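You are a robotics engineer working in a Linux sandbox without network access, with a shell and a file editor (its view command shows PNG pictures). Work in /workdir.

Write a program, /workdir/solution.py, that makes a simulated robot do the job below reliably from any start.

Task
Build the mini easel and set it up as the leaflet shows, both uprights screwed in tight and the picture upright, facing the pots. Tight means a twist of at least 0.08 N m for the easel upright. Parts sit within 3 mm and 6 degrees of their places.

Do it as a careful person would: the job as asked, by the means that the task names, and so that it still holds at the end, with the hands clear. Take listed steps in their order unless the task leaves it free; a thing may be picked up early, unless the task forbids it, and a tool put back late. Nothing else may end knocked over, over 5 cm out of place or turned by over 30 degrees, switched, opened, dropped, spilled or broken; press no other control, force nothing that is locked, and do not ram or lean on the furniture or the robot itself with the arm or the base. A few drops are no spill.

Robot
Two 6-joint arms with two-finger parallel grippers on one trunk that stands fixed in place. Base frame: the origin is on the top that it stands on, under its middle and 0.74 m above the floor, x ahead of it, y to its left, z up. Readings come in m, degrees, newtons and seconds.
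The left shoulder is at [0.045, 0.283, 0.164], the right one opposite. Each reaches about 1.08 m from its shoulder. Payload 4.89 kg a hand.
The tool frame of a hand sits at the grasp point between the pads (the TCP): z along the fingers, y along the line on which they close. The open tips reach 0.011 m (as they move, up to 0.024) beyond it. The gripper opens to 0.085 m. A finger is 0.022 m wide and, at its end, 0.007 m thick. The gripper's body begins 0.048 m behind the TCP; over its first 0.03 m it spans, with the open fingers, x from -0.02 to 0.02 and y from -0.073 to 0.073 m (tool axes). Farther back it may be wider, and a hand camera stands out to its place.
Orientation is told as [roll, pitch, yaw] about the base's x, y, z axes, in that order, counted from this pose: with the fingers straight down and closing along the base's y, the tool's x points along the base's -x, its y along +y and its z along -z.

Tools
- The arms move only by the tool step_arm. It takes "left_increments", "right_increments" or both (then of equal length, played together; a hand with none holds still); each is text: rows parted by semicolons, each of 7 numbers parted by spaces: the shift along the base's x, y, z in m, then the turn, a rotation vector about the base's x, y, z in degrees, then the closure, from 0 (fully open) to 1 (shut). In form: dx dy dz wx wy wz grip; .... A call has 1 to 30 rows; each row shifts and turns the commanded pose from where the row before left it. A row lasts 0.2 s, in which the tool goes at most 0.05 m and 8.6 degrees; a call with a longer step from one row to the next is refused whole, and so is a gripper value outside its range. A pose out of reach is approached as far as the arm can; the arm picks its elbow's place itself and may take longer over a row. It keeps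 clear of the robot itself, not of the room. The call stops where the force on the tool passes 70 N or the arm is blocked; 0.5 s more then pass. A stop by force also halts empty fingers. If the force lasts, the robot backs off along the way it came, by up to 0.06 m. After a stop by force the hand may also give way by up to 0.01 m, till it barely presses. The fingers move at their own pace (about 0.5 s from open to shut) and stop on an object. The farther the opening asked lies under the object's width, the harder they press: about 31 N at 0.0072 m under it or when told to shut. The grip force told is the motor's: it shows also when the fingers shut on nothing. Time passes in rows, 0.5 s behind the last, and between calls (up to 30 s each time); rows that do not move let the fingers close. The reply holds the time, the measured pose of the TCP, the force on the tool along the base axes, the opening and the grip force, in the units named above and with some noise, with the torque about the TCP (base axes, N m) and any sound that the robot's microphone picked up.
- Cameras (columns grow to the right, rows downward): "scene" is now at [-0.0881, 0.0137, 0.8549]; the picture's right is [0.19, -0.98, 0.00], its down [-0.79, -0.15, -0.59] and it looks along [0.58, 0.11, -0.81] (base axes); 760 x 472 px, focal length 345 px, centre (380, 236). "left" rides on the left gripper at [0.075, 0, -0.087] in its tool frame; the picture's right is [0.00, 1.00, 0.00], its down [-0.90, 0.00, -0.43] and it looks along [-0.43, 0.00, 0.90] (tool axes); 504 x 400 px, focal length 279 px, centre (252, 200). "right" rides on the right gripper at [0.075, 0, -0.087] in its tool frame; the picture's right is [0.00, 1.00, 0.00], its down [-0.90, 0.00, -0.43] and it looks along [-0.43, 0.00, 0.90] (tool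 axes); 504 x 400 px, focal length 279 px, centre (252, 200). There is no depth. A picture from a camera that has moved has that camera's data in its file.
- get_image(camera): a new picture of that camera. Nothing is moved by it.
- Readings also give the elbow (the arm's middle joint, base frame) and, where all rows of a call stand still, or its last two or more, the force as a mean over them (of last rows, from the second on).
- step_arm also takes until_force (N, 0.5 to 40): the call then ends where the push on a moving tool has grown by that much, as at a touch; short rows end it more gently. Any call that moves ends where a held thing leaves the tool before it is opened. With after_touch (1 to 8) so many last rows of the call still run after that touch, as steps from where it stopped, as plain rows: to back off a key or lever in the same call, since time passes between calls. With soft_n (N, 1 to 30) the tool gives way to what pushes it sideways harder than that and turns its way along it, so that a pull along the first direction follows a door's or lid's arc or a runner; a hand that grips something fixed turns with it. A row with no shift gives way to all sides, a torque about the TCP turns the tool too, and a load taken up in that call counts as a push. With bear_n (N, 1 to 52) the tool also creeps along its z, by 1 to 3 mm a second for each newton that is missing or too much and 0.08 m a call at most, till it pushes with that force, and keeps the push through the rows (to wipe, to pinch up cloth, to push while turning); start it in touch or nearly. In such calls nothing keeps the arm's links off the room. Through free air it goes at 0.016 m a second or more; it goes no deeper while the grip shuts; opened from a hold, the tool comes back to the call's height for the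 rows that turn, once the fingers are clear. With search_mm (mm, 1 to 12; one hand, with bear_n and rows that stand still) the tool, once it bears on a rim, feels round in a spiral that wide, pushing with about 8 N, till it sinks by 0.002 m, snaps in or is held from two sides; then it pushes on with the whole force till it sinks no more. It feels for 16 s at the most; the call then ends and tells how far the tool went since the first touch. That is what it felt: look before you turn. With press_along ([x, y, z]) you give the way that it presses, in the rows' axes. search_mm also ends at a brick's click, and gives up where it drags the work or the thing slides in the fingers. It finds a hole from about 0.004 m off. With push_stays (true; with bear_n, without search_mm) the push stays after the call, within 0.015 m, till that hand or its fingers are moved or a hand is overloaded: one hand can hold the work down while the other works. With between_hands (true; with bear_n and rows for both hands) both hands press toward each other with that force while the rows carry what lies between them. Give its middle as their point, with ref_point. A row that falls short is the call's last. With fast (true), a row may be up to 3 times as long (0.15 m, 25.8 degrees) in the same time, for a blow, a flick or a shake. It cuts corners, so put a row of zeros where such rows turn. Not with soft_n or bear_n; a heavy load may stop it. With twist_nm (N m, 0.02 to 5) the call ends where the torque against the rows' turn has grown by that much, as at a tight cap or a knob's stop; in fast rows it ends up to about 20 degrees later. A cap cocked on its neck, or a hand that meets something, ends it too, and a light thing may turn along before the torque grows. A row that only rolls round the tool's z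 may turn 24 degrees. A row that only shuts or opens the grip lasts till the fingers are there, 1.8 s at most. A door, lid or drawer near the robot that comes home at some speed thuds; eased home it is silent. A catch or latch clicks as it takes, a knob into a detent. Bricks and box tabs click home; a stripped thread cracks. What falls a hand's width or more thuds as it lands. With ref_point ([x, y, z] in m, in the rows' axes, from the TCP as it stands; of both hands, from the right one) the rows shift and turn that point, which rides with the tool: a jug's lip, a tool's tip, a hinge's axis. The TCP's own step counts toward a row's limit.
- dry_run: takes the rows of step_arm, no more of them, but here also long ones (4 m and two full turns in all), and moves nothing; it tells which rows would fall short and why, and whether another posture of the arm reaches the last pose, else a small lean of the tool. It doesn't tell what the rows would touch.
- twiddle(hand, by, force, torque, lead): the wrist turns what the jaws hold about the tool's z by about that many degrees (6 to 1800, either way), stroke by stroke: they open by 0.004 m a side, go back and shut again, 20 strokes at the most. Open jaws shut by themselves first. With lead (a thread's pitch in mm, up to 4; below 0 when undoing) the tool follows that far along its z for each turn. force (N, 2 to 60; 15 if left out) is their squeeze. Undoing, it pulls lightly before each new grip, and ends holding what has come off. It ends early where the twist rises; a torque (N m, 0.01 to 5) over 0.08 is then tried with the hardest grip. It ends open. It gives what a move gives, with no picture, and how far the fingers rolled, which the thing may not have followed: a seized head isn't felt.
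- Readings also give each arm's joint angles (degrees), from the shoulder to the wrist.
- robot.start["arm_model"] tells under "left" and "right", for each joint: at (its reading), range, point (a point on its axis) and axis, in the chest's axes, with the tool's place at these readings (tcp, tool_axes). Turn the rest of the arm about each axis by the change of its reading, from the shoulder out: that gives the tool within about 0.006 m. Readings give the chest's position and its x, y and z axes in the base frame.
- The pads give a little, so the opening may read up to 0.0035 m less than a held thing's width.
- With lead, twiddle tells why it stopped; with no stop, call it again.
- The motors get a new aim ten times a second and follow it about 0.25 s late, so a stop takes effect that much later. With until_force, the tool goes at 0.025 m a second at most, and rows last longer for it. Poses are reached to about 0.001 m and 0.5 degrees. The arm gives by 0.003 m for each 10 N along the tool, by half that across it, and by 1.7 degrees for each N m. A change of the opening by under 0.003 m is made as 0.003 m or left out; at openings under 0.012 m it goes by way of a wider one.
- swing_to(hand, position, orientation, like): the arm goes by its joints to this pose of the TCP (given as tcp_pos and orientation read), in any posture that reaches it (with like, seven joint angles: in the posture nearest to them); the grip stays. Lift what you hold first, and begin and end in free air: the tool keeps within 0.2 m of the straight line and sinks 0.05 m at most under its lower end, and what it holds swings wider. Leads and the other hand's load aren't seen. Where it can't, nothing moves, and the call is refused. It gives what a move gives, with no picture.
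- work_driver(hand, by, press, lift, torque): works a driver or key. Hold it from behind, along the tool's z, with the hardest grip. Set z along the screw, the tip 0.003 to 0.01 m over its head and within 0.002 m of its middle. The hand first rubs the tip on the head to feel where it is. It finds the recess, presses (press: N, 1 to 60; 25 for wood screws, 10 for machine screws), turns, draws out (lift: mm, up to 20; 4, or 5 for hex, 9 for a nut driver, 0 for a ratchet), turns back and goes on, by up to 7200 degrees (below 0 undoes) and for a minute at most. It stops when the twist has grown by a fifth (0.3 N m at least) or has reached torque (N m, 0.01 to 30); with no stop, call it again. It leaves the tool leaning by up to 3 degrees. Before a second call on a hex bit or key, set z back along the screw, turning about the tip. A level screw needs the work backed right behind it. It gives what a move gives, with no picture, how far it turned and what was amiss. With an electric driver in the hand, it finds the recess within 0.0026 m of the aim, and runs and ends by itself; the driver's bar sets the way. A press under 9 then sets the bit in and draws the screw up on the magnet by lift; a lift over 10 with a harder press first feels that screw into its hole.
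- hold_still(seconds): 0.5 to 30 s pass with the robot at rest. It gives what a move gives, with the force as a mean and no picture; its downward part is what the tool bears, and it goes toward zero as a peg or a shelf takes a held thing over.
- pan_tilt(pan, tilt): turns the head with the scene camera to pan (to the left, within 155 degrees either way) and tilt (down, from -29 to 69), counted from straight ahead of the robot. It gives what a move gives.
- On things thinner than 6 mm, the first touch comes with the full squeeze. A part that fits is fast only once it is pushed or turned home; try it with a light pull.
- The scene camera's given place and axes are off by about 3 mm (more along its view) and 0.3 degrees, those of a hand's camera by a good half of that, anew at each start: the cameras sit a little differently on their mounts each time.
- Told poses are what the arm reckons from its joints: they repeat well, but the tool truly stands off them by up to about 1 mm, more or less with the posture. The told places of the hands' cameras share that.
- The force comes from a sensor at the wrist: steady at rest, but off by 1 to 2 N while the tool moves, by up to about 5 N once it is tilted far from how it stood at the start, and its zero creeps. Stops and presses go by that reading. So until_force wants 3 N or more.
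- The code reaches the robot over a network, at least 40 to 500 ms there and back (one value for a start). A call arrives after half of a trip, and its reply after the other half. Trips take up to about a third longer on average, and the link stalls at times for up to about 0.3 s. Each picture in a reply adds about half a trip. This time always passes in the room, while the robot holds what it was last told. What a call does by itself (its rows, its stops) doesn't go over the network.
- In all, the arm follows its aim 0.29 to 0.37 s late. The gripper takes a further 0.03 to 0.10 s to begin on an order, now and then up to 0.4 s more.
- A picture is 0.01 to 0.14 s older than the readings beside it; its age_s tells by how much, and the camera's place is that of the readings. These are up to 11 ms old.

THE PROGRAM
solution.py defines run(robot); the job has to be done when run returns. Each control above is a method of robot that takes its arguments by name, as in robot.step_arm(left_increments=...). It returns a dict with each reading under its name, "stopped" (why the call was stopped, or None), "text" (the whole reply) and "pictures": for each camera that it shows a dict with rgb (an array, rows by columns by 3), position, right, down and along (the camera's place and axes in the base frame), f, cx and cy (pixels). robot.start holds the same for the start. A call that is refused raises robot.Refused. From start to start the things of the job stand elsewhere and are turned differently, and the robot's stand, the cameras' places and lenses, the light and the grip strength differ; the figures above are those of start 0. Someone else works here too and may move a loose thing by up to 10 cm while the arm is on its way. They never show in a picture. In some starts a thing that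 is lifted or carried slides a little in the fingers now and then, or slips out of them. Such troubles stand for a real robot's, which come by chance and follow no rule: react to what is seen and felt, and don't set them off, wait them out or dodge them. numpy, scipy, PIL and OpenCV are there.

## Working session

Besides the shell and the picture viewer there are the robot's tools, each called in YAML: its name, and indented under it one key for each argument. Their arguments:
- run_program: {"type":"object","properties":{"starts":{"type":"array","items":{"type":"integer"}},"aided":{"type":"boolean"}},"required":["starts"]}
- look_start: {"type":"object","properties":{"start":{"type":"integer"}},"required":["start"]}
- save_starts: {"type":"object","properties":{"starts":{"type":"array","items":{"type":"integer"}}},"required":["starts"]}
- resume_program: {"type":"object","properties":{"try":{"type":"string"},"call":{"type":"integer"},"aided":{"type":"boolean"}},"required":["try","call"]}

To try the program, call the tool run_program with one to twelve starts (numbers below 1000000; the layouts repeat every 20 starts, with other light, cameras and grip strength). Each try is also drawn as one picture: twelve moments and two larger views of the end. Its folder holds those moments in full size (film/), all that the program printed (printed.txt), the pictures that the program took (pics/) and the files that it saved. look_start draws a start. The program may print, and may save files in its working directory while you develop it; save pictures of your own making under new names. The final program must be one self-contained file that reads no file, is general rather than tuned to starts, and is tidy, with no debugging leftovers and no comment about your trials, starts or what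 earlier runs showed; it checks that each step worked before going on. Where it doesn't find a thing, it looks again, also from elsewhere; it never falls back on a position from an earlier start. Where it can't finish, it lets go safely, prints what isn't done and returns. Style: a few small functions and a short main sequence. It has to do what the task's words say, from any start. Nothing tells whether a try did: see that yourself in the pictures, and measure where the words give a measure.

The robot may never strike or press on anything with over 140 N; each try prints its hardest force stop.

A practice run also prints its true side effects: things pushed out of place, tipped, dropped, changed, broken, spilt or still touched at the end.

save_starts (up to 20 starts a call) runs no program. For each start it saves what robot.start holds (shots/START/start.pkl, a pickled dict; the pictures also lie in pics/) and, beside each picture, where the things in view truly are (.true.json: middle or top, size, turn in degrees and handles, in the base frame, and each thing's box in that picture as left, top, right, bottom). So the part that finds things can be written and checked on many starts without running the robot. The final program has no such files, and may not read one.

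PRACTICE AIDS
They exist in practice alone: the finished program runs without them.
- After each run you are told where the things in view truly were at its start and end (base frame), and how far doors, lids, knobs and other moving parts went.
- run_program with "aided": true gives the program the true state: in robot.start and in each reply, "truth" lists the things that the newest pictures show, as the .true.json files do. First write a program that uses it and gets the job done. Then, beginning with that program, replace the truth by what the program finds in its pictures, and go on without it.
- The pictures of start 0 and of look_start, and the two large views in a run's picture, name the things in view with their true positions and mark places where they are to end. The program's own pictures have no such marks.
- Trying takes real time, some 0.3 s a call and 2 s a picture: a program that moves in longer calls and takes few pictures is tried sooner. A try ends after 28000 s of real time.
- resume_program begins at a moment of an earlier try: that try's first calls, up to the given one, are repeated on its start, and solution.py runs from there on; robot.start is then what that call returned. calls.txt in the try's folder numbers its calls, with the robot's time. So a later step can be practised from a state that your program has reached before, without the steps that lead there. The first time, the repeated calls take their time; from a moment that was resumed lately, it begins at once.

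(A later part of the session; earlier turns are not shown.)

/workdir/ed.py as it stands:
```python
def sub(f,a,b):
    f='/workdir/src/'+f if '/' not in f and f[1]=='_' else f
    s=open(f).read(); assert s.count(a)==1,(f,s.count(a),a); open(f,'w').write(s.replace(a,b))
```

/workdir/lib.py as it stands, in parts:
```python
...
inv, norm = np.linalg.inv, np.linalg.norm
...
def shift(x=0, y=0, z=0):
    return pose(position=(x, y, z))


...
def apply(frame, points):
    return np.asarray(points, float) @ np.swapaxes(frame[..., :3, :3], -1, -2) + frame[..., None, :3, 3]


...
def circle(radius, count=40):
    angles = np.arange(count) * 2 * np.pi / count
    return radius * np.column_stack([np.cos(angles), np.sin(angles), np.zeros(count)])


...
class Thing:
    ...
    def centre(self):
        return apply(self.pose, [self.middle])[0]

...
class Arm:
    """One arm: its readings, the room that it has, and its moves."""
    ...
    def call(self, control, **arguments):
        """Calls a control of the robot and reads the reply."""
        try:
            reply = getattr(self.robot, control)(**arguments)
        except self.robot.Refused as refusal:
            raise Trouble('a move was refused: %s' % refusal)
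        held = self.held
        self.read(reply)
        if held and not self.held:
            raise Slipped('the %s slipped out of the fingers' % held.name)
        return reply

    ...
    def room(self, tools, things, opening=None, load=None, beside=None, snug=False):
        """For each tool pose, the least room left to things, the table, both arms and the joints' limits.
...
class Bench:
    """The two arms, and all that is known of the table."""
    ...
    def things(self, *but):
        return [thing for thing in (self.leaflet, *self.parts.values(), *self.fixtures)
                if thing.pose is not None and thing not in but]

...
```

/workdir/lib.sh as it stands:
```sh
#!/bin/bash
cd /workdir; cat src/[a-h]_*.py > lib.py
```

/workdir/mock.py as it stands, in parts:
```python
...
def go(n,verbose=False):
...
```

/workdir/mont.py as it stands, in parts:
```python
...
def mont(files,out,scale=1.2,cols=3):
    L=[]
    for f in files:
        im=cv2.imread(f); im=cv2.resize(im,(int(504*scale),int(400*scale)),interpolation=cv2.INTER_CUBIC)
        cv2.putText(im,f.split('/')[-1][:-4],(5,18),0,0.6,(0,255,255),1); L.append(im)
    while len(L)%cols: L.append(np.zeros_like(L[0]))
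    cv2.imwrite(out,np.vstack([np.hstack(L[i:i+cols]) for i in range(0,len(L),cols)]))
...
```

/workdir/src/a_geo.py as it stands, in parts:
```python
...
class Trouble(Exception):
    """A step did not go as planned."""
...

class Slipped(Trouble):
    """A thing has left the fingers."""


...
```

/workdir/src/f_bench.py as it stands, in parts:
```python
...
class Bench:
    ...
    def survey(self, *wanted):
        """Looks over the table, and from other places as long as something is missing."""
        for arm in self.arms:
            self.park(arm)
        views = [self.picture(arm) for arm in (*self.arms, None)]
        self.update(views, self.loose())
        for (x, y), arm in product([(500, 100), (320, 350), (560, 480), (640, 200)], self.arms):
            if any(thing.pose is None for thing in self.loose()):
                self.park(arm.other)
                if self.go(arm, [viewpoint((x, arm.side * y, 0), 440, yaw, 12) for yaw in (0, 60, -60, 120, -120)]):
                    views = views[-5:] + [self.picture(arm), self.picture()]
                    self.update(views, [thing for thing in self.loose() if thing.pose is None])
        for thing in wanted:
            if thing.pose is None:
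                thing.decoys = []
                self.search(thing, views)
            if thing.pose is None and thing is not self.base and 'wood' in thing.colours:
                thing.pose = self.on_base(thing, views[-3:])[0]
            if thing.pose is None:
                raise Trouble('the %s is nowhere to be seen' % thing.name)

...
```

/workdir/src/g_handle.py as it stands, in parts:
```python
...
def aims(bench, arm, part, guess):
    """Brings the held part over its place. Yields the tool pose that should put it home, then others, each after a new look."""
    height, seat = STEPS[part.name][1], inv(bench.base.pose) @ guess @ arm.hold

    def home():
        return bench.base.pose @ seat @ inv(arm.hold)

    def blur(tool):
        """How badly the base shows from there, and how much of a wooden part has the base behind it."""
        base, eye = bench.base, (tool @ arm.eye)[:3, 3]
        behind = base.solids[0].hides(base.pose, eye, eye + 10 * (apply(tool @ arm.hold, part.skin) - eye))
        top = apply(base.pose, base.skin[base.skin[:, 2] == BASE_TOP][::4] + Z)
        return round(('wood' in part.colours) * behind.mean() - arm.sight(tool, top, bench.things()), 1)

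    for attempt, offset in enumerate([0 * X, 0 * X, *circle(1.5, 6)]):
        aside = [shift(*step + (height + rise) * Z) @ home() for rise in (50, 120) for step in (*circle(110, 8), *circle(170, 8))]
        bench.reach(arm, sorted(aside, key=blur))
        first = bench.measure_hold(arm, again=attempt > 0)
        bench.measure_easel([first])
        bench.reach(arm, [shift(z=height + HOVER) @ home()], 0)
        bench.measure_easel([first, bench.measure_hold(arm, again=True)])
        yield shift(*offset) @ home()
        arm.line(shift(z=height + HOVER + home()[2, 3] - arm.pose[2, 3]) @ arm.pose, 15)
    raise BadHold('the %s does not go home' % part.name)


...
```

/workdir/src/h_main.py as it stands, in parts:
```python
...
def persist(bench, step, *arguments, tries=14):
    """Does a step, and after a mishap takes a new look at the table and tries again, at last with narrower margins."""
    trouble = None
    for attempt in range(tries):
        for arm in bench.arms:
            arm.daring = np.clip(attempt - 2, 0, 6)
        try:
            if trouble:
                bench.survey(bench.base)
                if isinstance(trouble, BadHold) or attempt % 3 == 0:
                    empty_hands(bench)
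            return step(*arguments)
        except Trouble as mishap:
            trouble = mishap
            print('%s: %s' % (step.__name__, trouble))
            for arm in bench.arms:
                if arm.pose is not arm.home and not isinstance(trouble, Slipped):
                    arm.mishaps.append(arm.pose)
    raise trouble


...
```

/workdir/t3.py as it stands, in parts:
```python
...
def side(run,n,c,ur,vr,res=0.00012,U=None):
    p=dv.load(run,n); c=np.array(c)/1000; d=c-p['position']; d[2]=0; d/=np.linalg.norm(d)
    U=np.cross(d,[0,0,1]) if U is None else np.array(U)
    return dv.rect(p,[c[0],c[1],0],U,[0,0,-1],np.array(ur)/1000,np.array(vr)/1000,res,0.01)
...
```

View /workdir/runs/032_start322/film.png

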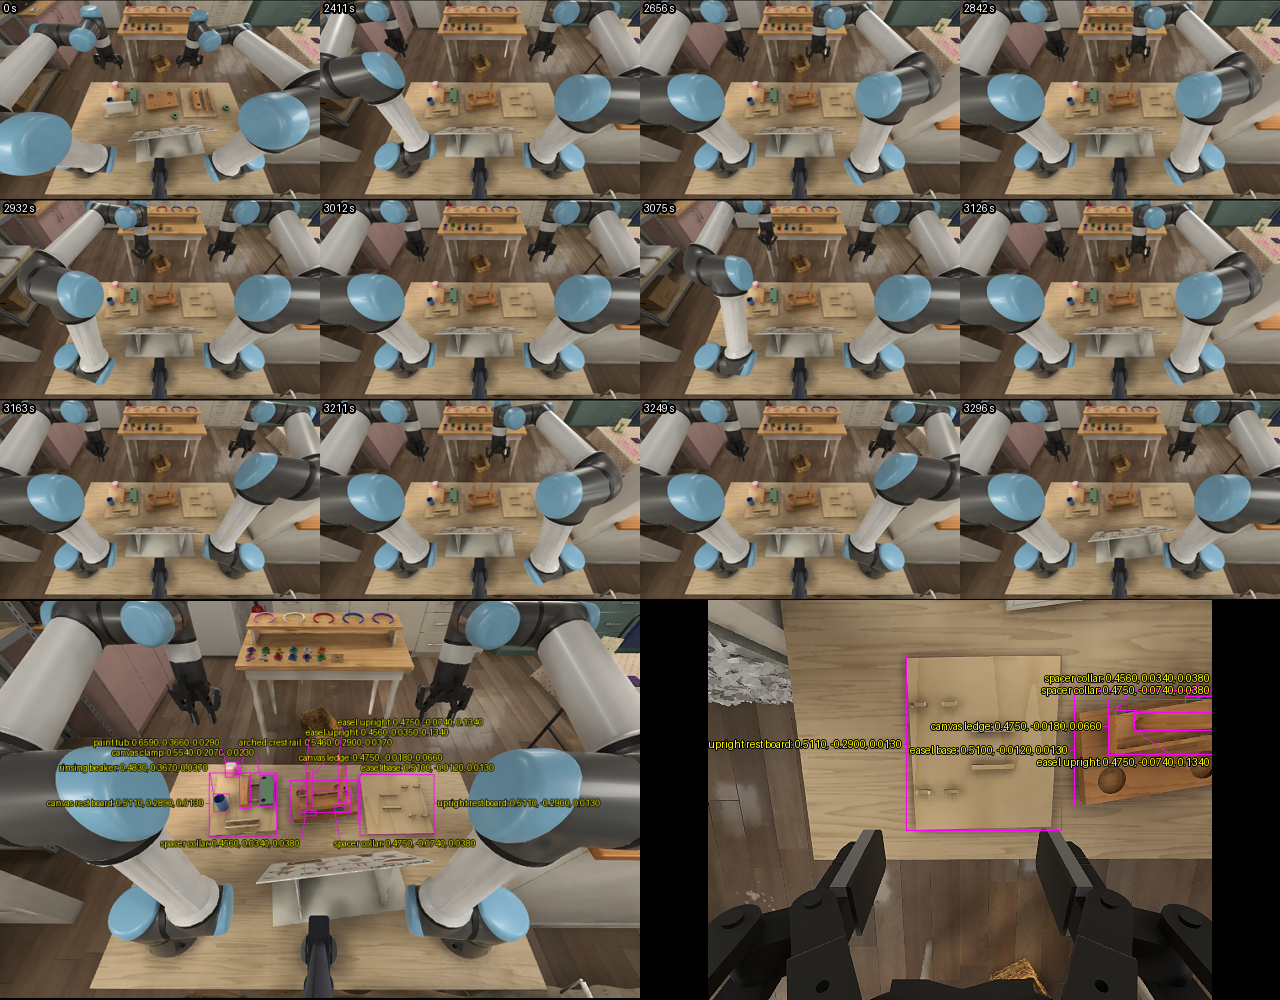

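```bash
cd /workdir; for r in runs/0{20,21,22,23,24,25,26,27,28,29,32}_*; do f=$r/printed.txt; [ -f $f ] && grep -q -i "slipped" $f && echo "$(basename $r): $(grep -i -E 'slipped|Gave|built' $f | sed 's/install: the //; s/ out of the fingers//' | uniq -c | sed 's/^ *1 //' | tr '\n' ';' | cut -c1-170)"; done; ls -d runs/0{20,21,22,23,24,25,26,27,28,29,32}_* | wc -l; cat mock.py | head -120
```

```text
020_start21:       2 ledge slipped;      2 beaker slipped;The easel is built.;
020_start22: ledge slipped;crest slipped;The easel is built.;
020_start23: ledge slipped;The easel is built.;
020_start25: ledge slipped;The easel is built.;
020_start27: collar 2 cannot be built in as it is held;tub slipped;Gave up, because no grasp of the tub has room. Not in place: tub.;
020_start28: crest slipped;Gave up, because the crest is not where it was. Not in place: crest, beaker, tub.;
021_start21: ledge slipped;crest slipped;The easel is built.;
021_start23: tub slipped;The easel is built.;
021_start27:       3 tub slipped;The easel is built.;
023_start41: clamp slipped;The easel is built.;
023_start43: clamp slipped;Gave up, because no grasp of the clamp has room. Not in place: clamp, crest, beaker, tub.;
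023_start51: collar 2 slipped;The easel is built.;
027_start40: collar 1 slipped;clamp slipped;The easel is built.;
027_start46: ledge slipped;clamp slipped;crest slipped;tub slipped;The easel is built.;
027_start52: collar 1 slipped;collar 2 slipped;canvas slipped;Gave up, because no grasp of the canvas has room. Not in place: canvas, clamp, crest, beaker, tub.;
027_start53: collar 2 slipped;      2 crest slipped;Gave up, because the crest is not where it was. Not in place: crest, beaker, tub.;
027_start54: crest slipped;beaker slipped;tub slipped;The easel is built.;
027_start55: collar 1 slipped;ledge slipped;clamp slipped;Gave up, because the left arm cannot get a view of the tub. Not in place: tub.;
027_start56: collar 1 slipped;      2 collar 2 slipped;clamp slipped;tub slipped;Gave up, because a move was refused: row 1 steps farther than a row can; nothing moved. Not in place: 
027_start57: collar 2 slipped;ledge slipped;crest slipped;beaker slipped;tub slipped;Gave up, because the left arm cannot get a view of the tub. Not in place: tub.;
027_start58: upright 2 slipped;Gave up, because no grasp of the upright 2 has room. Not in place: upright 2, collar 1, collar 2, ledge, canvas, clamp, crest, beaker, tub.;
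027_start59: upright 2 slipped;collar 1 slipped;collar 2 slipped;crest slipped;beaker slipped;The easel is built.;
028_start201: collar 1 slipped;The easel is built.;
028_start203: collar 1 slipped;tub slipped;The easel is built.;
028_start204: crest slipped;The easel is built.;
028_start206: collar 1 slipped;      3 crest slipped;tub slipped;The easel is built.;
028_start208: crest slipped;tub slipped;The easel is built.;
028_start210: beaker slipped;The easel is built.;
028_start211: ledge slipped;The easel is built.;
029_start213: clamp slipped;Gave up, because no grasp of the clamp has room. Not in place: clamp, crest, beaker, tub.;
029_start221: clamp slipped;The easel is built.;
029_start222: ledge slipped;The easel is built.;
032_start321: collar 1 slipped;The easel is built.;
032_start322: canvas slipped;Gave up, because the canvas is nowhere to be seen. Not in place: canvas, clamp, crest, beaker, tub.;
032_start323: beaker slipped;The easel is built.;
032_start324: crest slipped;The easel is built.;
032_start327: collar 1 slipped;The easel is built.;
81
"""kinematic mock: perception replaced by the truth"""
import sys,time,traceback
from dv2 import *
NAMES={'posy':'canvas','clamp':'clamp','crest':'crest','beaker':'beaker','tub':'tub','collar':'collar','ledge':'ledge','upright':'upright','base':'base'}
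LEAF=pickle.load(open('view/leaf.pkl','rb'))
def true_poses(n,P):
    out={'leaflet':LEAF[n][0]};cnt={}
    for t in layout(n):
        k=[v for a,v in NAMES.items() if a in t['name'] and 'board' not in t['name']]
        if not k: continue
        k=k[0]
        if k in('collar','upright'): cnt[k]=cnt.get(k,0)+1; k+=' %d'%cnt[k]
        R=turn(Z,t['yaw']) if 'upright' not in k else turn(Z,t['yaw']+90)@turn(Y,90)
        if t['tilt']>60 and 'upright' not in k: R=R@turn(Y,90)
        c=1000*np.array(t['centre'])
        if k=='clamp' and t['tilt']<12 and c[2]<13: R=R@turn(X,-9); c[2]=9.5
        out[k]=shift(*c)@R@shift(*-P[k].middle)
    return out
class Mock:
    class Refused(Exception): pass
    def __init__(s,n):
        s.start=pickle.load(open(f'shots/{n}/start.pkl','rb')); s.st=dict(s.start); s.t=0; s.n=0; s.calls=0; s.w=0; s.pull=0
    def step_arm(s,**kw):
        s.calls+=1
        for a in ('left','right'):
            if a+'_increments' in kw:
                for row in kw[a+'_increments'].split(';'):
                    r=np.array(row.split(),float); assert norm(r[:3])<=0.05 and norm(r[3:6])<=8.6,r
                    s.st[a+'_tcp_pos']=np.array(s.st[a+'_tcp_pos'])+r[:3]
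                    s.st[a+'_orientation']=(Rotation.from_rotvec(r[3:6],degrees=True)*Rotation.from_euler('xyz',s.st[a+'_orientation'],degrees=True)).as_euler('xyz',degrees=True); s.t+=max(0.2,norm(r[:3])/0.025*('until_force' in kw))
                    s.st[a+'_opening']=0.085*(1-r[6]) if r[6]<1 else s.w/1000
        s.pull=-5 if 'bear_n' in kw or s.pull==-5 and len(kw)==1 else 0
        s.t+=0.8; s.st['stopped']=None; return dict(s.st)
    def hold_still(s,seconds): s.t+=seconds; return dict(s.st,left_wrist_force=[0,0,s.pull],right_wrist_force=[0,0,s.pull])
    def twiddle(s,**k): s.t+=90; s.pull=0; s.st[k['hand']+'_opening']=0.025; return dict(s.st,stopped='the twist')
class V:
    def __init__(s,arm): s.camera=arm.pose@arm.eye if arm else SAME
    def without(s,*a): pass
def go(n,verbose=False):
    m=Mock(n); T=true_poses(n,make_parts()); t0=time.time(); notes=[]
    def picture(s,arm=None): m.n+=1; m.t+=0.4; return V(arm)
    def search(s,thing,views): thing.pose=T.get(thing.name)
    S.Bench.picture=picture; S.Bench.search=search; S.fit=lambda *a,**k:(1,1); S.refine=lambda *a,**k:(1,1); S.table_edge=lambda v:LEAF[n][1]
    S.spot=lambda *a:[]; lv=[0]
    def touch(a,h): a.line(h); lv[0]+=1; return 6+2*(lv[0]%2)
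    S.touch=touch
    if 'nomove' in sys.argv: S.cramped=lambda b:False
    def take(s,thing,width):
        m.w=width; z=s.pose[:3,2]; notes.append('%s:%s%d'%(thing.name[:4],s.name[0],angle(z,-Z))); return TAKE(s,thing,width)
    S.Arm.take=take
    try: S.run(m)
    except Exception: traceback.print_exc()
    print('==',n,'t %d pics %d calls %d cpu %d'%(m.t,m.n,m.calls,time.time()-t0),' '.join(notes),flush=True)
TAKE=S.Arm.take
if __name__=='__main__':
    for n in sys.argv[1:]:
        if n.isdigit(): go(int(n))ls: cannot access 'runs/024_*': No such file or directory
```

```bash
cd /workdir; ls runs/032_start323/pics | grep png | sed 's/.png//' | awk -F_ '$1>=300' | tr '\n' ' '; echo; cat mont.py | head -30; ls runs/032_start323/film
```

```text
302_left 304_left 306_left 308_left 314_left 317_left 325_left 327_left 329_left 331_left 333_left 335_left 343_left 344_right 345_scene 347_left 349_left 351_left 353_left 359_left 360_right 361_scene 363_left 365_left 367_left 369_left 375_left 376_right 377_scene 379_left 381_left 383_left 385_left 391_left 392_right 393_scene 395_left 397_left 399_left 401_left 407_left 408_right 409_scene 411_left 413_left 415_left 417_left 423_left 425_right 433_right 436_right 444_right 446_right 449_left 451_left 453_left 455_left 462_left 464_left 471_left 474_left 476_left 477_right 478_scene 487_scene 
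import sys,cv2,numpy as np,glob
def mont(files,out,scale=1.2,cols=3):
    L=[]
    for f in files:
        im=cv2.imread(f); im=cv2.resize(im,(int(504*scale),int(400*scale)),interpolation=cv2.INTER_CUBIC)
        cv2.putText(im,f.split('/')[-1][:-4],(5,18),0,0.6,(0,255,255),1); L.append(im)
    while len(L)%cols: L.append(np.zeros_like(L[0]))
    cv2.imwrite(out,np.vstack([np.hstack(L[i:i+cols]) for i in range(0,len(L),cols)]))
if __name__=='__main__':
    run=glob.glob('runs/%03d_*'%int(sys.argv[1]))[0]; scale=float(sys.argv[2]); cols=int(sys.argv[3])
    files=[sorted(glob.glob(f'{run}/pics/{int(n):03d}_*.png'))[0] for n in sys.argv[4:]]
    mont(files,'view/a.png',scale,cols)
00_0s.png
01_32s.png
02_67s.png
03_123s.png
04_178s.png
05_343s.png
06_546s.png
07_793s.png
08_1062s.png
09_1182s.png
10_1362s.png
11_1427s.png
```

```bash
cd /workdir; python3 - <<'E'
from mont import mont
import glob
r='runs/032_start323/pics/'
mont([glob.glob(r+'%d_*.png'%n)[0] for n in (343,347,349,351,353,369,385,401,411,413,415,417)],'view/a.png',0.85,4)
E
```

```text
(no output)
```

View /workdir/view/a.png

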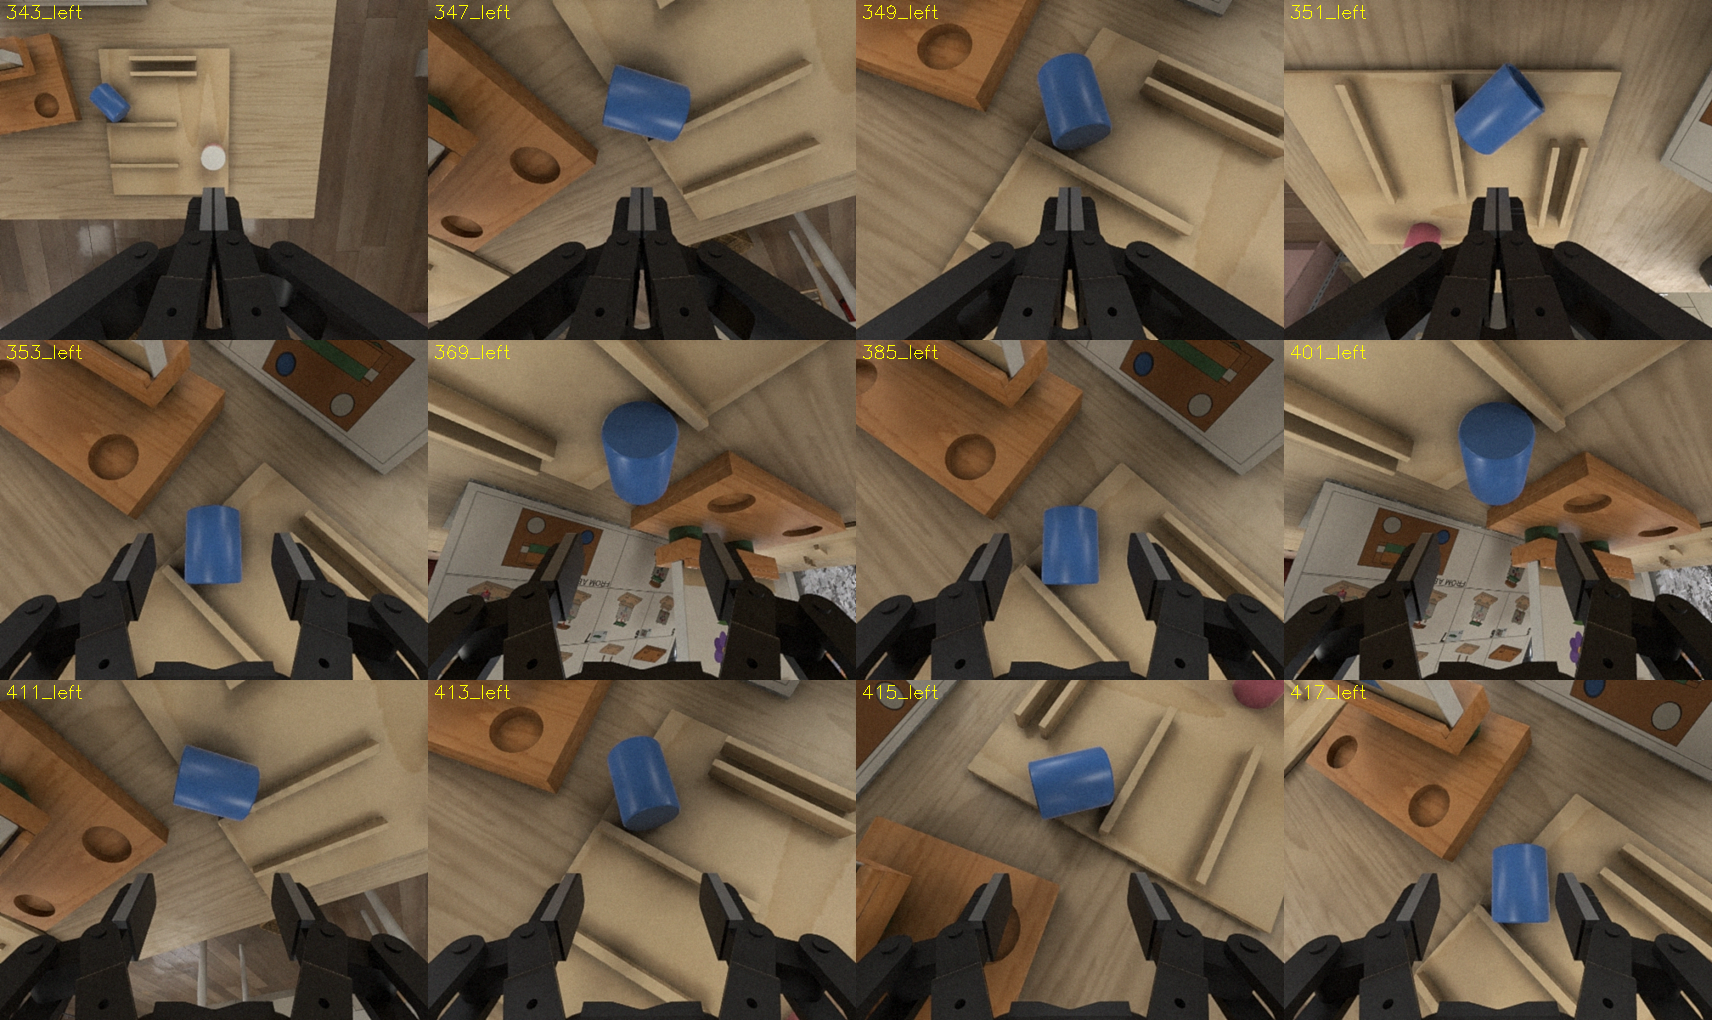

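```bash
cd /workdir; cat > chk.py <<'E'
"""end offsets from pasted truth: base x y yaw; then name x y z yaw"""
import numpy as np,sys
want={'ledge':(0,36,66),'canvas':(0,26.2,137),'clamp':(0,33.5,204),'crest':(0,45,252),'beaker':(-75,-40,44),'tub':(75,-40,39)}
for line in sys.stdin:
    if not line.strip(): continue
    n,b,*P=line.split(';'); bx,by,a=map(float,b.split()); c,s=np.cos(np.radians(a)),np.sin(np.radians(a)); out=[]
    for k,p in zip(want,P):
        x,y,z=map(float,p.split()); d=np.array([c*(x-bx)+s*(y-by),-s*(x-bx)+c*(y-by),z])-want[k]; out.append('%s %.1f'%(k,np.linalg.norm(d)))
    print(n,' '.join(out))
E
python3 chk.py <<'E'
320;508 73 0;508 110 66;507 100 137;507 107 204;507 119 252;434 34 44;583 34 39
321;504 -23 88;468 -22 66;478 -23 137;471 -21 204;460 -21 252;542 -100 44;547 50 39
323;447 -59 99;412 -64 66;420 -64 137;414 -66 204;403 -67 252;500 -126 44;474 21 39
324;443 7 90;408 7 66;418 7 137;410 8 204;399 7 252;483 -68 44;484 81 39
325;494 -79 90;457 -79 66;467 -77 137;460 -78 204;449 -78 252;534 -154 44;535 -4 39
326;440 -47 90;403 -47 66;413 -48 137;406 -47 204;395 -48 252;480 -122 44;480 29 39
327;510 -18 95;473 -21 66;483 -20 137;476 -21 204;465 -21 252;556 -90 44;543 60 39
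328;494 -100 89;457 -100 66;467 -100 137;460 -99 204;449 -100 252;532 -175 44;534 -26 39
329;477 -21 -87;513 -19 66;503 -21 137;510 -20 204;522 -20 252;434 52 44;439 -98 39
330;549 -31 68;516 -18 66;525 -23 137;519 -18 204;508 -14 252;558 -116 44;616 24 39
331;491 -60 93;456 -63 66;466 -62 137;459 -63 204;447 -63 252;536 -133 44;527 16 39
E
cat > t60.py <<'E'
"""where the parts are carried in the mock"""
import mock,sys
from mock import *
PLAY=S.Arm.play; rec={}
def play(s,poses,**k):
    if s.held and s.held.name!='leaflet':
        c=apply(np.array(poses)@s.hold,[s.held.middle])[:,0]; rec.setdefault(s.held.name,[]).append(c)
    return PLAY(s,poses,**k)
S.Arm.play=play
import io,contextlib
for n in sys.argv[1:]:
    rec.clear()
    with contextlib.redirect_stdout(io.StringIO()) as o: go(int(n))
    print(n,' '.join('%s %d-%d/%d'%(k[:3],np.vstack(v)[:,0].min(),np.vstack(v)[:,0].max(),np.vstack(v)[:,2].max()) for k,v in rec.items()),'' if o.getvalue().startswith('The easel') else o.getvalue()[:60],flush=True)
E
seq 0 19 | OMP_NUM_THREADS=1 OPENBLAS_NUM_THREADS=1 xargs -P2 -n10 python3 t60.py | sort -n
```

```text
320 ledge 1.0 canvas 1.3 clamp 1.1 crest 1.4 beaker 1.4 tub 1.0
321 ledge 0.3 canvas 0.9 clamp 1.0 crest 1.1 beaker 0.9 tub 0.7
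323 ledge 0.8 canvas 1.4 clamp 1.8 crest 1.1 beaker 1.9 tub 0.8
324 ledge 1.0 canvas 1.2 clamp 1.1 crest 1.0 beaker 0.0 tub 1.4
325 ledge 1.0 canvas 2.2 clamp 1.1 crest 1.0 beaker 0.0 tub 1.0
326 ledge 1.0 canvas 1.3 clamp 0.5 crest 1.0 beaker 0.0 tub 1.0
327 ledge 1.1 canvas 0.9 clamp 0.6 crest 0.9 beaker 0.9 tub 0.4
328 ledge 1.2 canvas 0.9 clamp 0.7 crest 0.8 beaker 1.0 tub 1.3
329 ledge 0.1 canvas 1.4 clamp 0.9 crest 1.4 beaker 0.9 tub 2.0
330 ledge 0.6 canvas 1.8 clamp 1.2 crest 0.7 beaker 0.5 tub 1.9
331 ledge 1.5 canvas 1.3 clamp 1.9 crest 1.1 beaker 1.1 tub 1.0
0 upr 376-580/354 upr 502-673/354 col 453-506/310 col 563-628/313 led 388-508/383 can 432-508/363 cla 508-606/310 cre 508-574/314 bea 354-510/306 tub 318-582/258 
==
The easel is built.
1 upr 460-640/354 upr 386-580/429 col 339-580/310 col 463-614/310 led 350-484/335 can 407-650/362 cla 389-643/308 cre 462-632/314 bea 494-617/173 tub 483-549/169 
2 upr 399-579/354 upr 380-620/354 col 444-597/310 col 373-578/353 led 356-511/313 can 403-656/363 cla 479-649/308 cre 467-637/314 bea 483-564/173 tub 538-659/169 
3 upr 413-609/354 upr 318-580/354 col 413-599/310 col 318-416/316 led 293-515/313 can 407-593/363 cla 415-657/308 cre 404-574/314 bea 466-500/173 tub 476-569/169 
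4 upr 321-579/354 upr 321-580/429 col 321-620/309 col 399-652/310 led 330-515/313 can 417-587/363 cla 410-695/308 cre 399-586/314 bea 484-515/173 tub 483-635/169 
5 upr 376-579/354 upr 374-579/354 col 453-591/310 col 342-626/310 led 341-525/313 can 361-471/363 cla 464-634/307 cre 332-517/314 bea 518-539/173 tub 536-648/169 
6 upr 323-579/354 upr 287-579/354 col 400-409/310 col 287-578/310 led 287-464/313 can 379-587/362 cla 410-580/307 cre 399-569/313 bea 435-486/173 tub 235-559/99 
7 upr 394-580/354 upr 384-580/404 col 371-471/310 col 462-652/361 led 366-519/313 can 429-655/362 cla 478-655/308 cre 467-637/314 bea 519-558/173 tub 545-670/169 
8 upr 372-580/354 upr 372-579/354 col 449-636/310 col 372-464/315 led 338-511/313 can 358-468/433 cla 461-631/308 cre 329-549/314 bea 524-617/173 tub 490-535/169 
9 upr 508-622/354 upr 511-639/354 col 518-628/310 col 521-634/310 led 510-620/313 can 331-501/363 cla 338-642/308 cre 349-550/314 bea 432-462/287 tub 359-602/363 
10 upr 412-579/354 upr 410-580/354 col 356-624/333 col 486-655/310 led 345-521/313 can 386-530/363 cla 523-590/308 cre 435-529/314 bea 468-704/243 tub 396-621/169 
11 upr 375-580/354 upr 369-579/354 col 452-573/344 col 337-524/315 led 338-520/313 can 358-468/362 cla 461-647/308 cre 450-620/314 bea 464-538/287 tub 364-531/169 
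12 upr 332-579/354 upr 330-579/354 col 409-636/310 col 298-485/310 led 297-515/313 can 388-597/363 cla 420-590/308 cre 409-579/314 bea 495-500/173 tub 492-634/169 
13 upr 495-616/354 upr 477-620/354 col 386-505/310 col 410-621/310 led 487-597/313 can 307-477/363 cla 315-515/308 cre 326-526/314 bea 346-447/173 tub 322-592/363 
14 upr 485-611/354 upr 490-626/354 col 495-615/361 col 500-640/310 led 488-598/313 can 388-589/363 cla 316-599/307 cre 327-531/313 bea 409-469/332 tub 339-653/169 
15 upr 445-611/354 upr 449-631/354 col 495-615/310 col 378-622/310 led 455-599/313 can 310-480/362 cla 317-497/307 cre 328-498/314 bea 406-408/173 tub 341-572/169 
16 upr 336-579/354 upr 370-579/429 col 446-633/310 col 397-447/316 led 335-488/335 can 376-635/363 cla 458-653/308 cre 447-617/314 bea 513-530/148 tub 533-653/99 
17 upr 332-579/354 upr 366-580/429 col 442-562/310 col 443-712/310 led 331-515/335 can 389-631/363 cla 454-644/308 cre 443-613/314 bea 509-625/148 tub 529-589/169 
18 upr 294-580/354 upr 494-630/354 col 404-676/310 col 364-616/310 led 455-547/332 can 382-460/433 cla 456-644/307 cre 372-563/314 bea 433-544/401 tub 455-637/169 install: the left arm has no free way
19 upr 349-579/354 upr 456-640/354 col 459-657/310 col 377-533/310 led 346-530/334 can 389-646/363 cla 469-639/307 cre 458-628/313 bea 477-545/173 tub 540-638/169 
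```

```bash
cd /workdir; python3 - <<'E'
from ed import sub
sub('g_handle.py', '''    for attempt, offset in enumerate([0 * X, 0 * X, *circle(1.5, 6)]):
        aside = [shift(*step + (height + rise) * Z) @ home() for rise in (50, 120) for step in (*circle(110, 8), *circle(170, 8))]
        bench.reach(arm, sorted(aside, key=blur))
''', '''    def brink(tool):
        """How near to the table's far edge the part is held."""
        return max(0, (tool @ arm.hold)[0, 3] - 570) / 150

    for attempt, offset in enumerate([0 * X, 0 * X, *circle(1.5, 6)]):
        aside = [shift(*step + (height + rise) * Z) @ home() for rise in (50, 120) for step in (*circle(110, 8), *circle(170, 8))]
        bench.reach(arm, sorted(aside, key=lambda tool: blur(tool) + brink(tool)))
''')
E
./lib.sh; cat > t61.py <<'E'
"""the blur of the chosen side view in the mock"""
import mock,sys,io,contextlib
from mock import *
REACH=S.Bench.reach; rec=[]
def reach(s,arm,goals,margin=10):
    REACH(s,arm,goals,margin); f=sys._getframe(1)
    if f.f_code.co_name=='aims' and len(goals)>1:
        L=f.f_locals; ok=[g for g in L['aside'] if arm.room(g,s.things(arm.held),load=apply(arm.hold,arm.held.skin))[0]>10]
        rec.append('%s %d %.1f/%.1f'%(arm.held.name[:3],arm.held.centre()[0],L['blur'](arm.pose),min(map(L['blur'],ok))))
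S.Bench.reach=reach
for n in sys.argv[1:]:
    rec.clear()
    with contextlib.redirect_stdout(io.StringIO()) as o: go(int(n))
    print(n,' '.join(rec),'' if o.getvalue().startswith('The easel') else o.getvalue()[:60],flush=True)
E
seq 0 19 | OMP_NUM_THREADS=1 OPENBLAS_NUM_THREADS=1 xargs -P2 -n10 python3 t61.py | sort -n
```

```text
0 upr 376 -1.0/-1.0 upr 393 -0.9/-1.0 col 453 -0.2/-0.2 col 563 -0.5/-0.5 led 388 -0.8/-0.8 can 508 -0.7/-0.7 cla 508 -0.5/-0.5 cre 508 -0.5/-0.5 bea 354 -0.7/-0.7 tub 462 -0.7/-0.7 
==
The easel is built.
1 upr 350 -1.0/-1.0 upr 386 -1.0/-1.0 col 339 -0.4/-0.4 col 584 -0.2/-0.2 led 350 -0.2/-0.2 can 370 -0.7/-0.7 cla 395 -0.3/-0.3 cre 341 -0.3/-0.5 bea 544 -0.7/-0.7 tub 549 -0.6/-0.6 
2 upr 399 -1.0/-1.0 upr 380 -0.9/-0.9 col 597 -0.6/-0.6 col 578 -0.4/-0.4 led 356 -0.2/-0.2 can 376 -0.6/-0.7 cla 358 -0.3/-0.4 cre 357 -0.3/-0.4 bea 564 -0.7/-0.7 tub 538 -0.6/-0.6 
3 upr 292 -1.0/-1.0 upr 318 -0.9/-0.9 col 413 0.0/0.0 col 318 0.0/0.0 led 293 -0.2/-0.2 can 313 -0.6/-0.7 cla 585 -0.4/-0.4 cre 574 -0.5/-0.5 bea 500 -0.7/-0.7 tub 476 -0.6/-0.6 
4 upr 321 -1.0/-1.0 upr 321 -1.0/-1.0 col 321 0.0/0.0 col 476 0.0/0.0 led 330 -0.8/-0.8 can 307 -0.6/-0.7 cla 580 -0.3/-0.3 cre 568 -0.5/-0.5 bea 484 -0.8/-0.8 tub 483 -0.6/-0.6 
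5 upr 376 -1.0/-1.0 upr 374 -0.9/-0.9 col 453 -0.3/-0.3 col 342 -0.0/-0.0 led 341 -0.2/-0.2 can 361 -0.6/-0.6 cla 386 -0.3/-0.5 cre 332 -0.3/-0.3 bea 539 -0.7/-0.7 tub 536 -0.6/-0.6 
6 upr 323 -1.0/-1.0 upr 287 -0.9/-0.9 col 400 -0.3/-0.3 col 287 0.0/0.0 led 287 -0.2/-0.2 can 307 -0.6/-0.7 cla 580 -0.4/-0.4 cre 569 -0.5/-0.5 bea 486 -0.8/-0.8 tub 559 -0.6/-0.6 
7 upr 394 -1.0/-1.0 upr 384 -0.9/-0.9 col 471 -0.5/-0.5 col 462 -0.3/-0.3 led 366 -0.8/-0.8 can 375 -0.6/-0.7 cla 400 -0.3/-0.5 cre 357 -0.3/-0.5 bea 558 -0.8/-0.8 tub 545 -0.6/-0.6 
8 upr 372 -1.0/-1.0 upr 372 -1.0/-1.0 col 449 0.0/0.0 col 372 -0.1/-0.1 led 338 -0.1/-0.1 can 358 -0.7/-0.7 cla 383 -0.3/-0.5 cre 329 -0.3/-0.3 bea 535 -0.7/-0.7 tub 535 -0.6/-0.6 
9 upr 595 -1.0/-1.0 upr 351 -0.9/-1.0 col 518 0.0/0.0 col 521 -0.3/-0.3 led 588 -0.8/-0.8 can 331 -0.7/-0.7 cla 338 -0.3/-0.3 cre 349 -0.5/-0.5 bea 432 -0.7/-0.7 tub 359 -0.6/-0.6 
10 upr 412 -1.0/-1.0 upr 457 -0.9/-0.9 col 370 -0.4/-0.4 col 535 -0.1/-0.2 led 351 -0.2/-0.2 can 420 -0.7/-0.7 cla 523 -0.3/-0.3 cre 435 -0.3/-0.3 bea 390 -0.3/-0.6 tub 500 -0.2/-0.5 
11 upr 375 -1.0/-1.0 upr 369 -0.9/-0.9 col 573 -0.3/-0.3 col 337 -0.1/-0.1 led 338 -0.2/-0.2 can 358 -0.6/-0.6 cla 383 -0.4/-0.5 cre 340 -0.3/-0.5 bea 538 -0.7/-0.7 tub 531 -0.6/-0.6 
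12 upr 332 -1.0/-1.0 upr 330 -0.9/-0.9 col 409 -0.3/-0.3 col 298 0.0/0.0 led 297 -0.2/-0.2 can 317 -0.6/-0.7 cla 590 -0.5/-0.5 cre 579 -0.5/-0.5 bea 495 -0.8/-0.8 tub 492 -0.6/-0.6 
13 upr 582 -1.0/-1.0 upr 565 -0.9/-1.0 col 505 -0.3/-0.3 col 410 -0.1/-0.1 led 565 -0.8/-0.8 can 307 -0.7/-0.7 cla 315 -0.4/-0.4 cre 326 -0.5/-0.5 bea 346 -0.7/-0.7 tub 322 -0.6/-0.6 
14 upr 572 -1.0/-1.0 upr 330 -0.9/-1.0 col 495 -0.4/-0.6 col 500 -0.5/-0.7 led 566 -0.7/-0.8 can 309 -0.7/-0.7 cla 316 -0.3/-0.3 cre 327 -0.5/-0.5 bea 409 -0.8/-0.8 tub 339 -0.6/-0.6 
15 upr 572 -1.0/-1.0 upr 332 -1.0/-1.0 col 572 -0.5/-0.7 col 502 -0.6/-0.7 led 567 -0.7/-0.8 can 310 -0.7/-0.7 cla 317 -0.5/-0.5 cre 328 -0.6/-0.6 bea 408 -0.7/-0.7 tub 341 -0.6/-0.6 
16 upr 336 -1.0/-1.0 upr 370 -1.0/-1.0 col 566 -0.5/-0.5 col 447 0.0/0.0 led 335 -0.1/-0.1 can 355 -0.7/-0.7 cla 380 -0.3/-0.4 cre 326 -0.3/-0.5 bea 530 -0.7/-0.7 tub 533 -0.4/-0.7 
17 upr 332 -1.0/-1.0 upr 366 -1.0/-1.0 col 562 -0.3/-0.3 col 564 -0.2/-0.2 led 331 -0.2/-0.2 can 351 -0.7/-0.7 cla 376 -0.3/-0.5 cre 322 -0.3/-0.4 bea 526 -0.7/-0.7 tub 529 -0.6/-0.6 
18 upr 294 -1.0/-1.0 upr 386 -0.9/-1.0 col 524 -0.2/-0.2 col 616 -0.5/-0.5 led 455 -0.4/-0.4 can 382 -0.7/-0.7 cla 456 -0.3/-0.3 cre 372 -0.3/-0.3 bea 543 -0.6/-0.6 tub 559 -0.1/-0.4 install: the left arm has no free way
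19 upr 349 -1.0/-1.0 upr 378 -1.0/-1.0 col 580 -0.5/-0.5 col 533 0.0/0.0 led 346 -0.2/-0.2 can 366 -0.7/-0.7 cla 391 -0.3/-0.5 cre 337 -0.3/-0.5 bea 545 -0.8/-0.8 tub 540 -0.6/-0.6 
```

```bash
cd /workdir; python3 - <<'E'
from ed import sub
sub('g_handle.py', '''        """How near to the table's far edge the part is held."""
        return max(0, (tool @ arm.hold)[0, 3] - 570) / 150
''', '''        """How near to the table's far edge or to the leaflet the part is held."""
        return max(0, abs((tool @ arm.hold)[0, 3] - 485) - 85) / 200
''')
E
./lib.sh; seq 0 19 | OMP_NUM_THREADS=1 OPENBLAS_NUM_THREADS=1 xargs -P2 -n10 python3 t61.py | sort -n
```

```text
0 upr 563 -0.9/-1.0 upr 393 -0.9/-1.0 col 453 -0.2/-0.2 col 563 -0.5/-0.5 led 388 -0.8/-0.8 can 508 -0.7/-0.7 cla 508 -0.5/-0.5 cre 508 -0.5/-0.5 bea 510 -0.6/-0.7 tub 462 -0.7/-0.7 
==
The easel is built.
1 upr 382 -0.9/-1.0 upr 386 -1.0/-1.0 col 460 -0.4/-0.4 col 584 -0.2/-0.2 led 591 -0.0/-0.2 can 370 -0.7/-0.7 cla 395 -0.3/-0.3 cre 632 -0.5/-0.5 bea 544 -0.7/-0.7 tub 549 -0.6/-0.6 
2 upr 399 -1.0/-1.0 upr 380 -0.9/-0.9 col 597 -0.6/-0.6 col 578 -0.4/-0.4 led 476 0.0/-0.2 can 408 -0.6/-0.7 cla 401 -0.3/-0.4 cre 467 -0.2/-0.4 bea 564 -0.7/-0.7 tub 538 -0.6/-0.6 
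3 upr 583 -1.0/-1.0 upr 565 -0.8/-0.9 col 413 0.0/0.0 col 473 0.0/0.0 led 533 0.0/-0.2 can 543 -0.6/-0.7 cla 585 -0.4/-0.4 cre 574 -0.5/-0.5 bea 500 -0.7/-0.7 tub 476 -0.6/-0.6 
4 upr 568 -1.0/-1.0 upr 569 -0.8/-1.0 col 476 0.0/0.0 col 476 0.0/0.0 led 330 -0.8/-0.8 can 587 -0.7/-0.7 cla 580 -0.3/-0.3 cre 568 -0.5/-0.5 bea 484 -0.8/-0.8 tub 483 -0.6/-0.6 
5 upr 376 -1.0/-1.0 upr 374 -0.9/-0.9 col 453 -0.3/-0.3 col 452 0.0/-0.0 led 461 0.0/-0.2 can 394 -0.5/-0.6 cla 634 -0.5/-0.5 cre 563 0.0/-0.3 bea 539 -0.7/-0.7 tub 536 -0.6/-0.6 
6 upr 570 -1.0/-1.0 upr 517 -0.8/-0.9 col 400 -0.3/-0.3 col 474 0.0/0.0 led 578 0.0/-0.2 can 587 -0.7/-0.7 cla 580 -0.4/-0.4 cre 569 -0.5/-0.5 bea 486 -0.8/-0.8 tub 559 -0.6/-0.6 
7 upr 394 -1.0/-1.0 upr 384 -0.9/-0.9 col 471 -0.5/-0.5 col 462 -0.3/-0.3 led 398 -0.7/-0.8 can 408 -0.5/-0.7 cla 400 -0.3/-0.5 cre 467 -0.2/-0.5 bea 558 -0.8/-0.8 tub 545 -0.6/-0.6 
8 upr 372 -1.0/-1.0 upr 372 -1.0/-1.0 col 449 0.0/0.0 col 450 0.0/-0.1 led 458 0.0/-0.1 can 358 -0.7/-0.7 cla 461 -0.3/-0.5 cre 559 0.0/-0.3 bea 535 -0.7/-0.7 tub 535 -0.6/-0.6 
9 upr 595 -1.0/-1.0 upr 631 -1.0/-1.0 col 518 0.0/0.0 col 521 -0.3/-0.3 led 588 -0.8/-0.8 can 578 -0.5/-0.7 cla 586 -0.3/-0.3 cre 349 -0.5/-0.5 bea 432 -0.7/-0.7 tub 437 -0.6/-0.6 
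10 upr 412 -1.0/-1.0 upr 457 -0.9/-0.9 col 370 -0.4/-0.4 col 535 -0.1/-0.2 led 400 -0.1/-0.2 can 420 -0.7/-0.7 cla 523 -0.3/-0.3 cre 435 -0.3/-0.3 bea 637 -0.6/-0.6 tub 621 -0.5/-0.5 
11 upr 375 -1.0/-1.0 upr 369 -0.9/-0.9 col 573 -0.3/-0.3 col 447 0.0/-0.1 led 459 0.0/-0.2 can 391 -0.5/-0.6 cla 383 -0.4/-0.5 cre 620 -0.5/-0.5 bea 538 -0.7/-0.7 tub 531 -0.6/-0.6 
12 upr 579 -1.0/-1.0 upr 578 -0.8/-0.9 col 409 -0.3/-0.3 col 408 0.0/0.0 led 538 0.0/-0.2 can 597 -0.7/-0.7 cla 590 -0.5/-0.5 cre 579 -0.5/-0.5 bea 495 -0.8/-0.8 tub 492 -0.6/-0.6 
13 upr 582 -1.0/-1.0 upr 565 -0.9/-1.0 col 505 -0.3/-0.3 col 410 -0.1/-0.1 led 565 -0.8/-0.8 can 587 -0.7/-0.7 cla 562 -0.3/-0.4 cre 496 -0.2/-0.5 bea 424 -0.6/-0.7 tub 400 -0.6/-0.6 
14 upr 572 -1.0/-1.0 upr 610 -1.0/-1.0 col 495 -0.4/-0.6 col 500 -0.5/-0.7 led 566 -0.7/-0.8 can 589 -0.7/-0.7 cla 564 -0.3/-0.3 cre 497 -0.2/-0.5 bea 409 -0.8/-0.8 tub 416 -0.6/-0.6 
15 upr 572 -1.0/-1.0 upr 580 -1.0/-1.0 col 572 -0.5/-0.7 col 502 -0.6/-0.7 led 567 -0.7/-0.8 can 557 -0.5/-0.7 cla 487 -0.3/-0.5 cre 328 -0.6/-0.6 bea 408 -0.7/-0.7 tub 419 -0.6/-0.6 
16 upr 616 -1.0/-1.0 upr 370 -1.0/-1.0 col 566 -0.5/-0.5 col 447 0.0/0.0 led 576 -0.0/-0.1 can 355 -0.7/-0.7 cla 568 -0.2/-0.4 cre 617 -0.5/-0.5 bea 530 -0.7/-0.7 tub 533 -0.4/-0.7 
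17 upr 612 -1.0/-1.0 upr 366 -1.0/-1.0 col 562 -0.3/-0.3 col 564 -0.2/-0.2 led 572 0.0/-0.2 can 351 -0.7/-0.7 cla 624 -0.5/-0.5 cre 613 -0.4/-0.4 bea 526 -0.7/-0.7 tub 529 -0.6/-0.6 
18 upr 482 -0.8/-1.0 upr 386 -0.9/-1.0 col 524 -0.2/-0.2 col 616 -0.5/-0.5 led 455 -0.4/-0.4 can 382 -0.7/-0.7 cla 456 -0.3/-0.3 cre 528 -0.2/-0.3 bea 543 -0.6/-0.6 tub 559 -0.1/-0.4 install: the left arm has no free way
19 upr 382 -0.9/-1.0 upr 378 -1.0/-1.0 col 580 -0.5/-0.5 col 533 0.0/0.0 led 467 0.0/-0.2 can 366 -0.7/-0.7 cla 469 -0.3/-0.5 cre 628 -0.5/-0.5 bea 545 -0.8/-0.8 tub 540 -0.6/-0.6 
```

```bash
cd /workdir; for f in runs/0{2,3}*/printed.txt; do c=$(grep -c nowhere $f); [ $c -gt 0 ] && echo "$f $c $(tail -2 $f | head -1 | cut -c1-80) | $(tail -1 $f | cut -c1-60)"; done; python3 - <<'E'
from ed import sub
sub('g_handle.py', '''        """How near to the table's far edge or to the leaflet the part is held."""
        return max(0, abs((tool @ arm.hold)[0, 3] - 485) - 85) / 200
''', '''        """How near to the table's far edge the part is held."""
        return max(0, (tool @ arm.hold)[0, 3] - 570) / 150
''')
sub('a_geo.py', '''class Slipped(Trouble):''', '''class Missing(Trouble):
    """A thing is not seen from any side."""


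class Slipped(Trouble):''')
sub('f_bench.py', "raise Trouble('the %s is nowhere to be seen' % thing.name)", "raise Missing('the %s is nowhere to be seen' % thing.name)")
sub('h_main.py', '''    trouble = None
    for attempt in range(tries):
''', '''    trouble, vain_searches = None, 0
    for attempt in range(tries):
''')
sub('h_main.py', '''            print('%s: %s' % (step.__name__, trouble))
''', '''            print('%s: %s' % (step.__name__, trouble))
            vain_searches += isinstance(trouble, Missing)
            if vain_searches == 3:
                break
''')
E
cat src/h_main.py | sed -n 1,35p; cat src/y_drop.py
```

```text
runs/031_start307/printed.txt 7 Gave up, because the beaker is nowhere to be seen. Not in place: beaker, tub. | calls 1017 time 2509.8 cpu 705
runs/031_start314/printed.txt 10 Gave up, because the collar 1 is nowhere to be seen. Not in place: collar 1, col | calls 1078 time 2297.1 cpu 470
runs/032_start322/printed.txt 14 install: the canvas is nowhere to be seen | Gave up, because the canvas is nowhere to be seen. Not in pl


# ---------------------------------------------------------------- the job

def persist(bench, step, *arguments, tries=14):
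    """Does a step, and after a mishap takes a new look at the table and tries again, at last with narrower margins."""
    trouble, vain_searches = None, 0
    for attempt in range(tries):
        for arm in bench.arms:
            arm.daring = np.clip(attempt - 2, 0, 6)
        try:
            if trouble:
                bench.survey(bench.base)
                if isinstance(trouble, BadHold) or attempt % 3 == 0:
                    empty_hands(bench)
            return step(*arguments)
        except Trouble as mishap:
            trouble = mishap
            print('%s: %s' % (step.__name__, trouble))
            vain_searches += isinstance(trouble, Missing)
            if vain_searches == 3:
                break
            for arm in bench.arms:
                if arm.pose is not arm.home and not isinstance(trouble, Slipped):
                    arm.mishaps.append(arm.pose)
    raise trouble


def empty_hands(bench):
    for arm in bench.arms:
        if arm.held:
            set_down(bench, arm)


def cramped(bench):

# ---- practice: forced drops near the base
DROP = {'collar': 0.25, 'ledge': 0.45, 'clamp': 0.6, 'crest': 0.6, 'beaker': 0.4, 'tub': 0.4, 'upright': 0.08, 'canvas': 0.0}
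_rng = None; _plan = {}; _play = Arm.play
def _dropping(self, poses, **guards):
    global _rng
    if _rng is None: _rng = np.random.default_rng(int(1e4 * self.robot.start['right_tcp_pos'][2] + 1e4 * self.robot.start['left_tcp_pos'][0]) + SEED)
    names = []; f = sys._getframe(1)
    while f: names.append(f.f_code.co_name); f = f.f_back
    if self.held and 'travel' in names and 'aims' in names:
        name = self.held.name
        if name not in _plan: _plan[name] = (2 if _rng.random() < 0.6 else 1) if _rng.random() < DROP[name.split()[0]] else -1
        _plan[name] -= 1
        if _plan[name] == 0:
            near = np.flatnonzero(norm((poses @ self.hold)[:, :2, 3] - _state['bench'].base.pose[:2, 3], axis=1) < 150)
            k = _rng.choice(near) + 1 if len(near) else len(poses)
            _play(self, poses[:k]); _say('DROPPING', name, _show(self.held.pose))
            self.width = min(85, self.opening + 30); _play(self, [self.pose]); self.width = 0
            return _play(self, [self.pose])
    return _play(self, poses, **guards)
Arm.play = _dropping
SEED = 1
```

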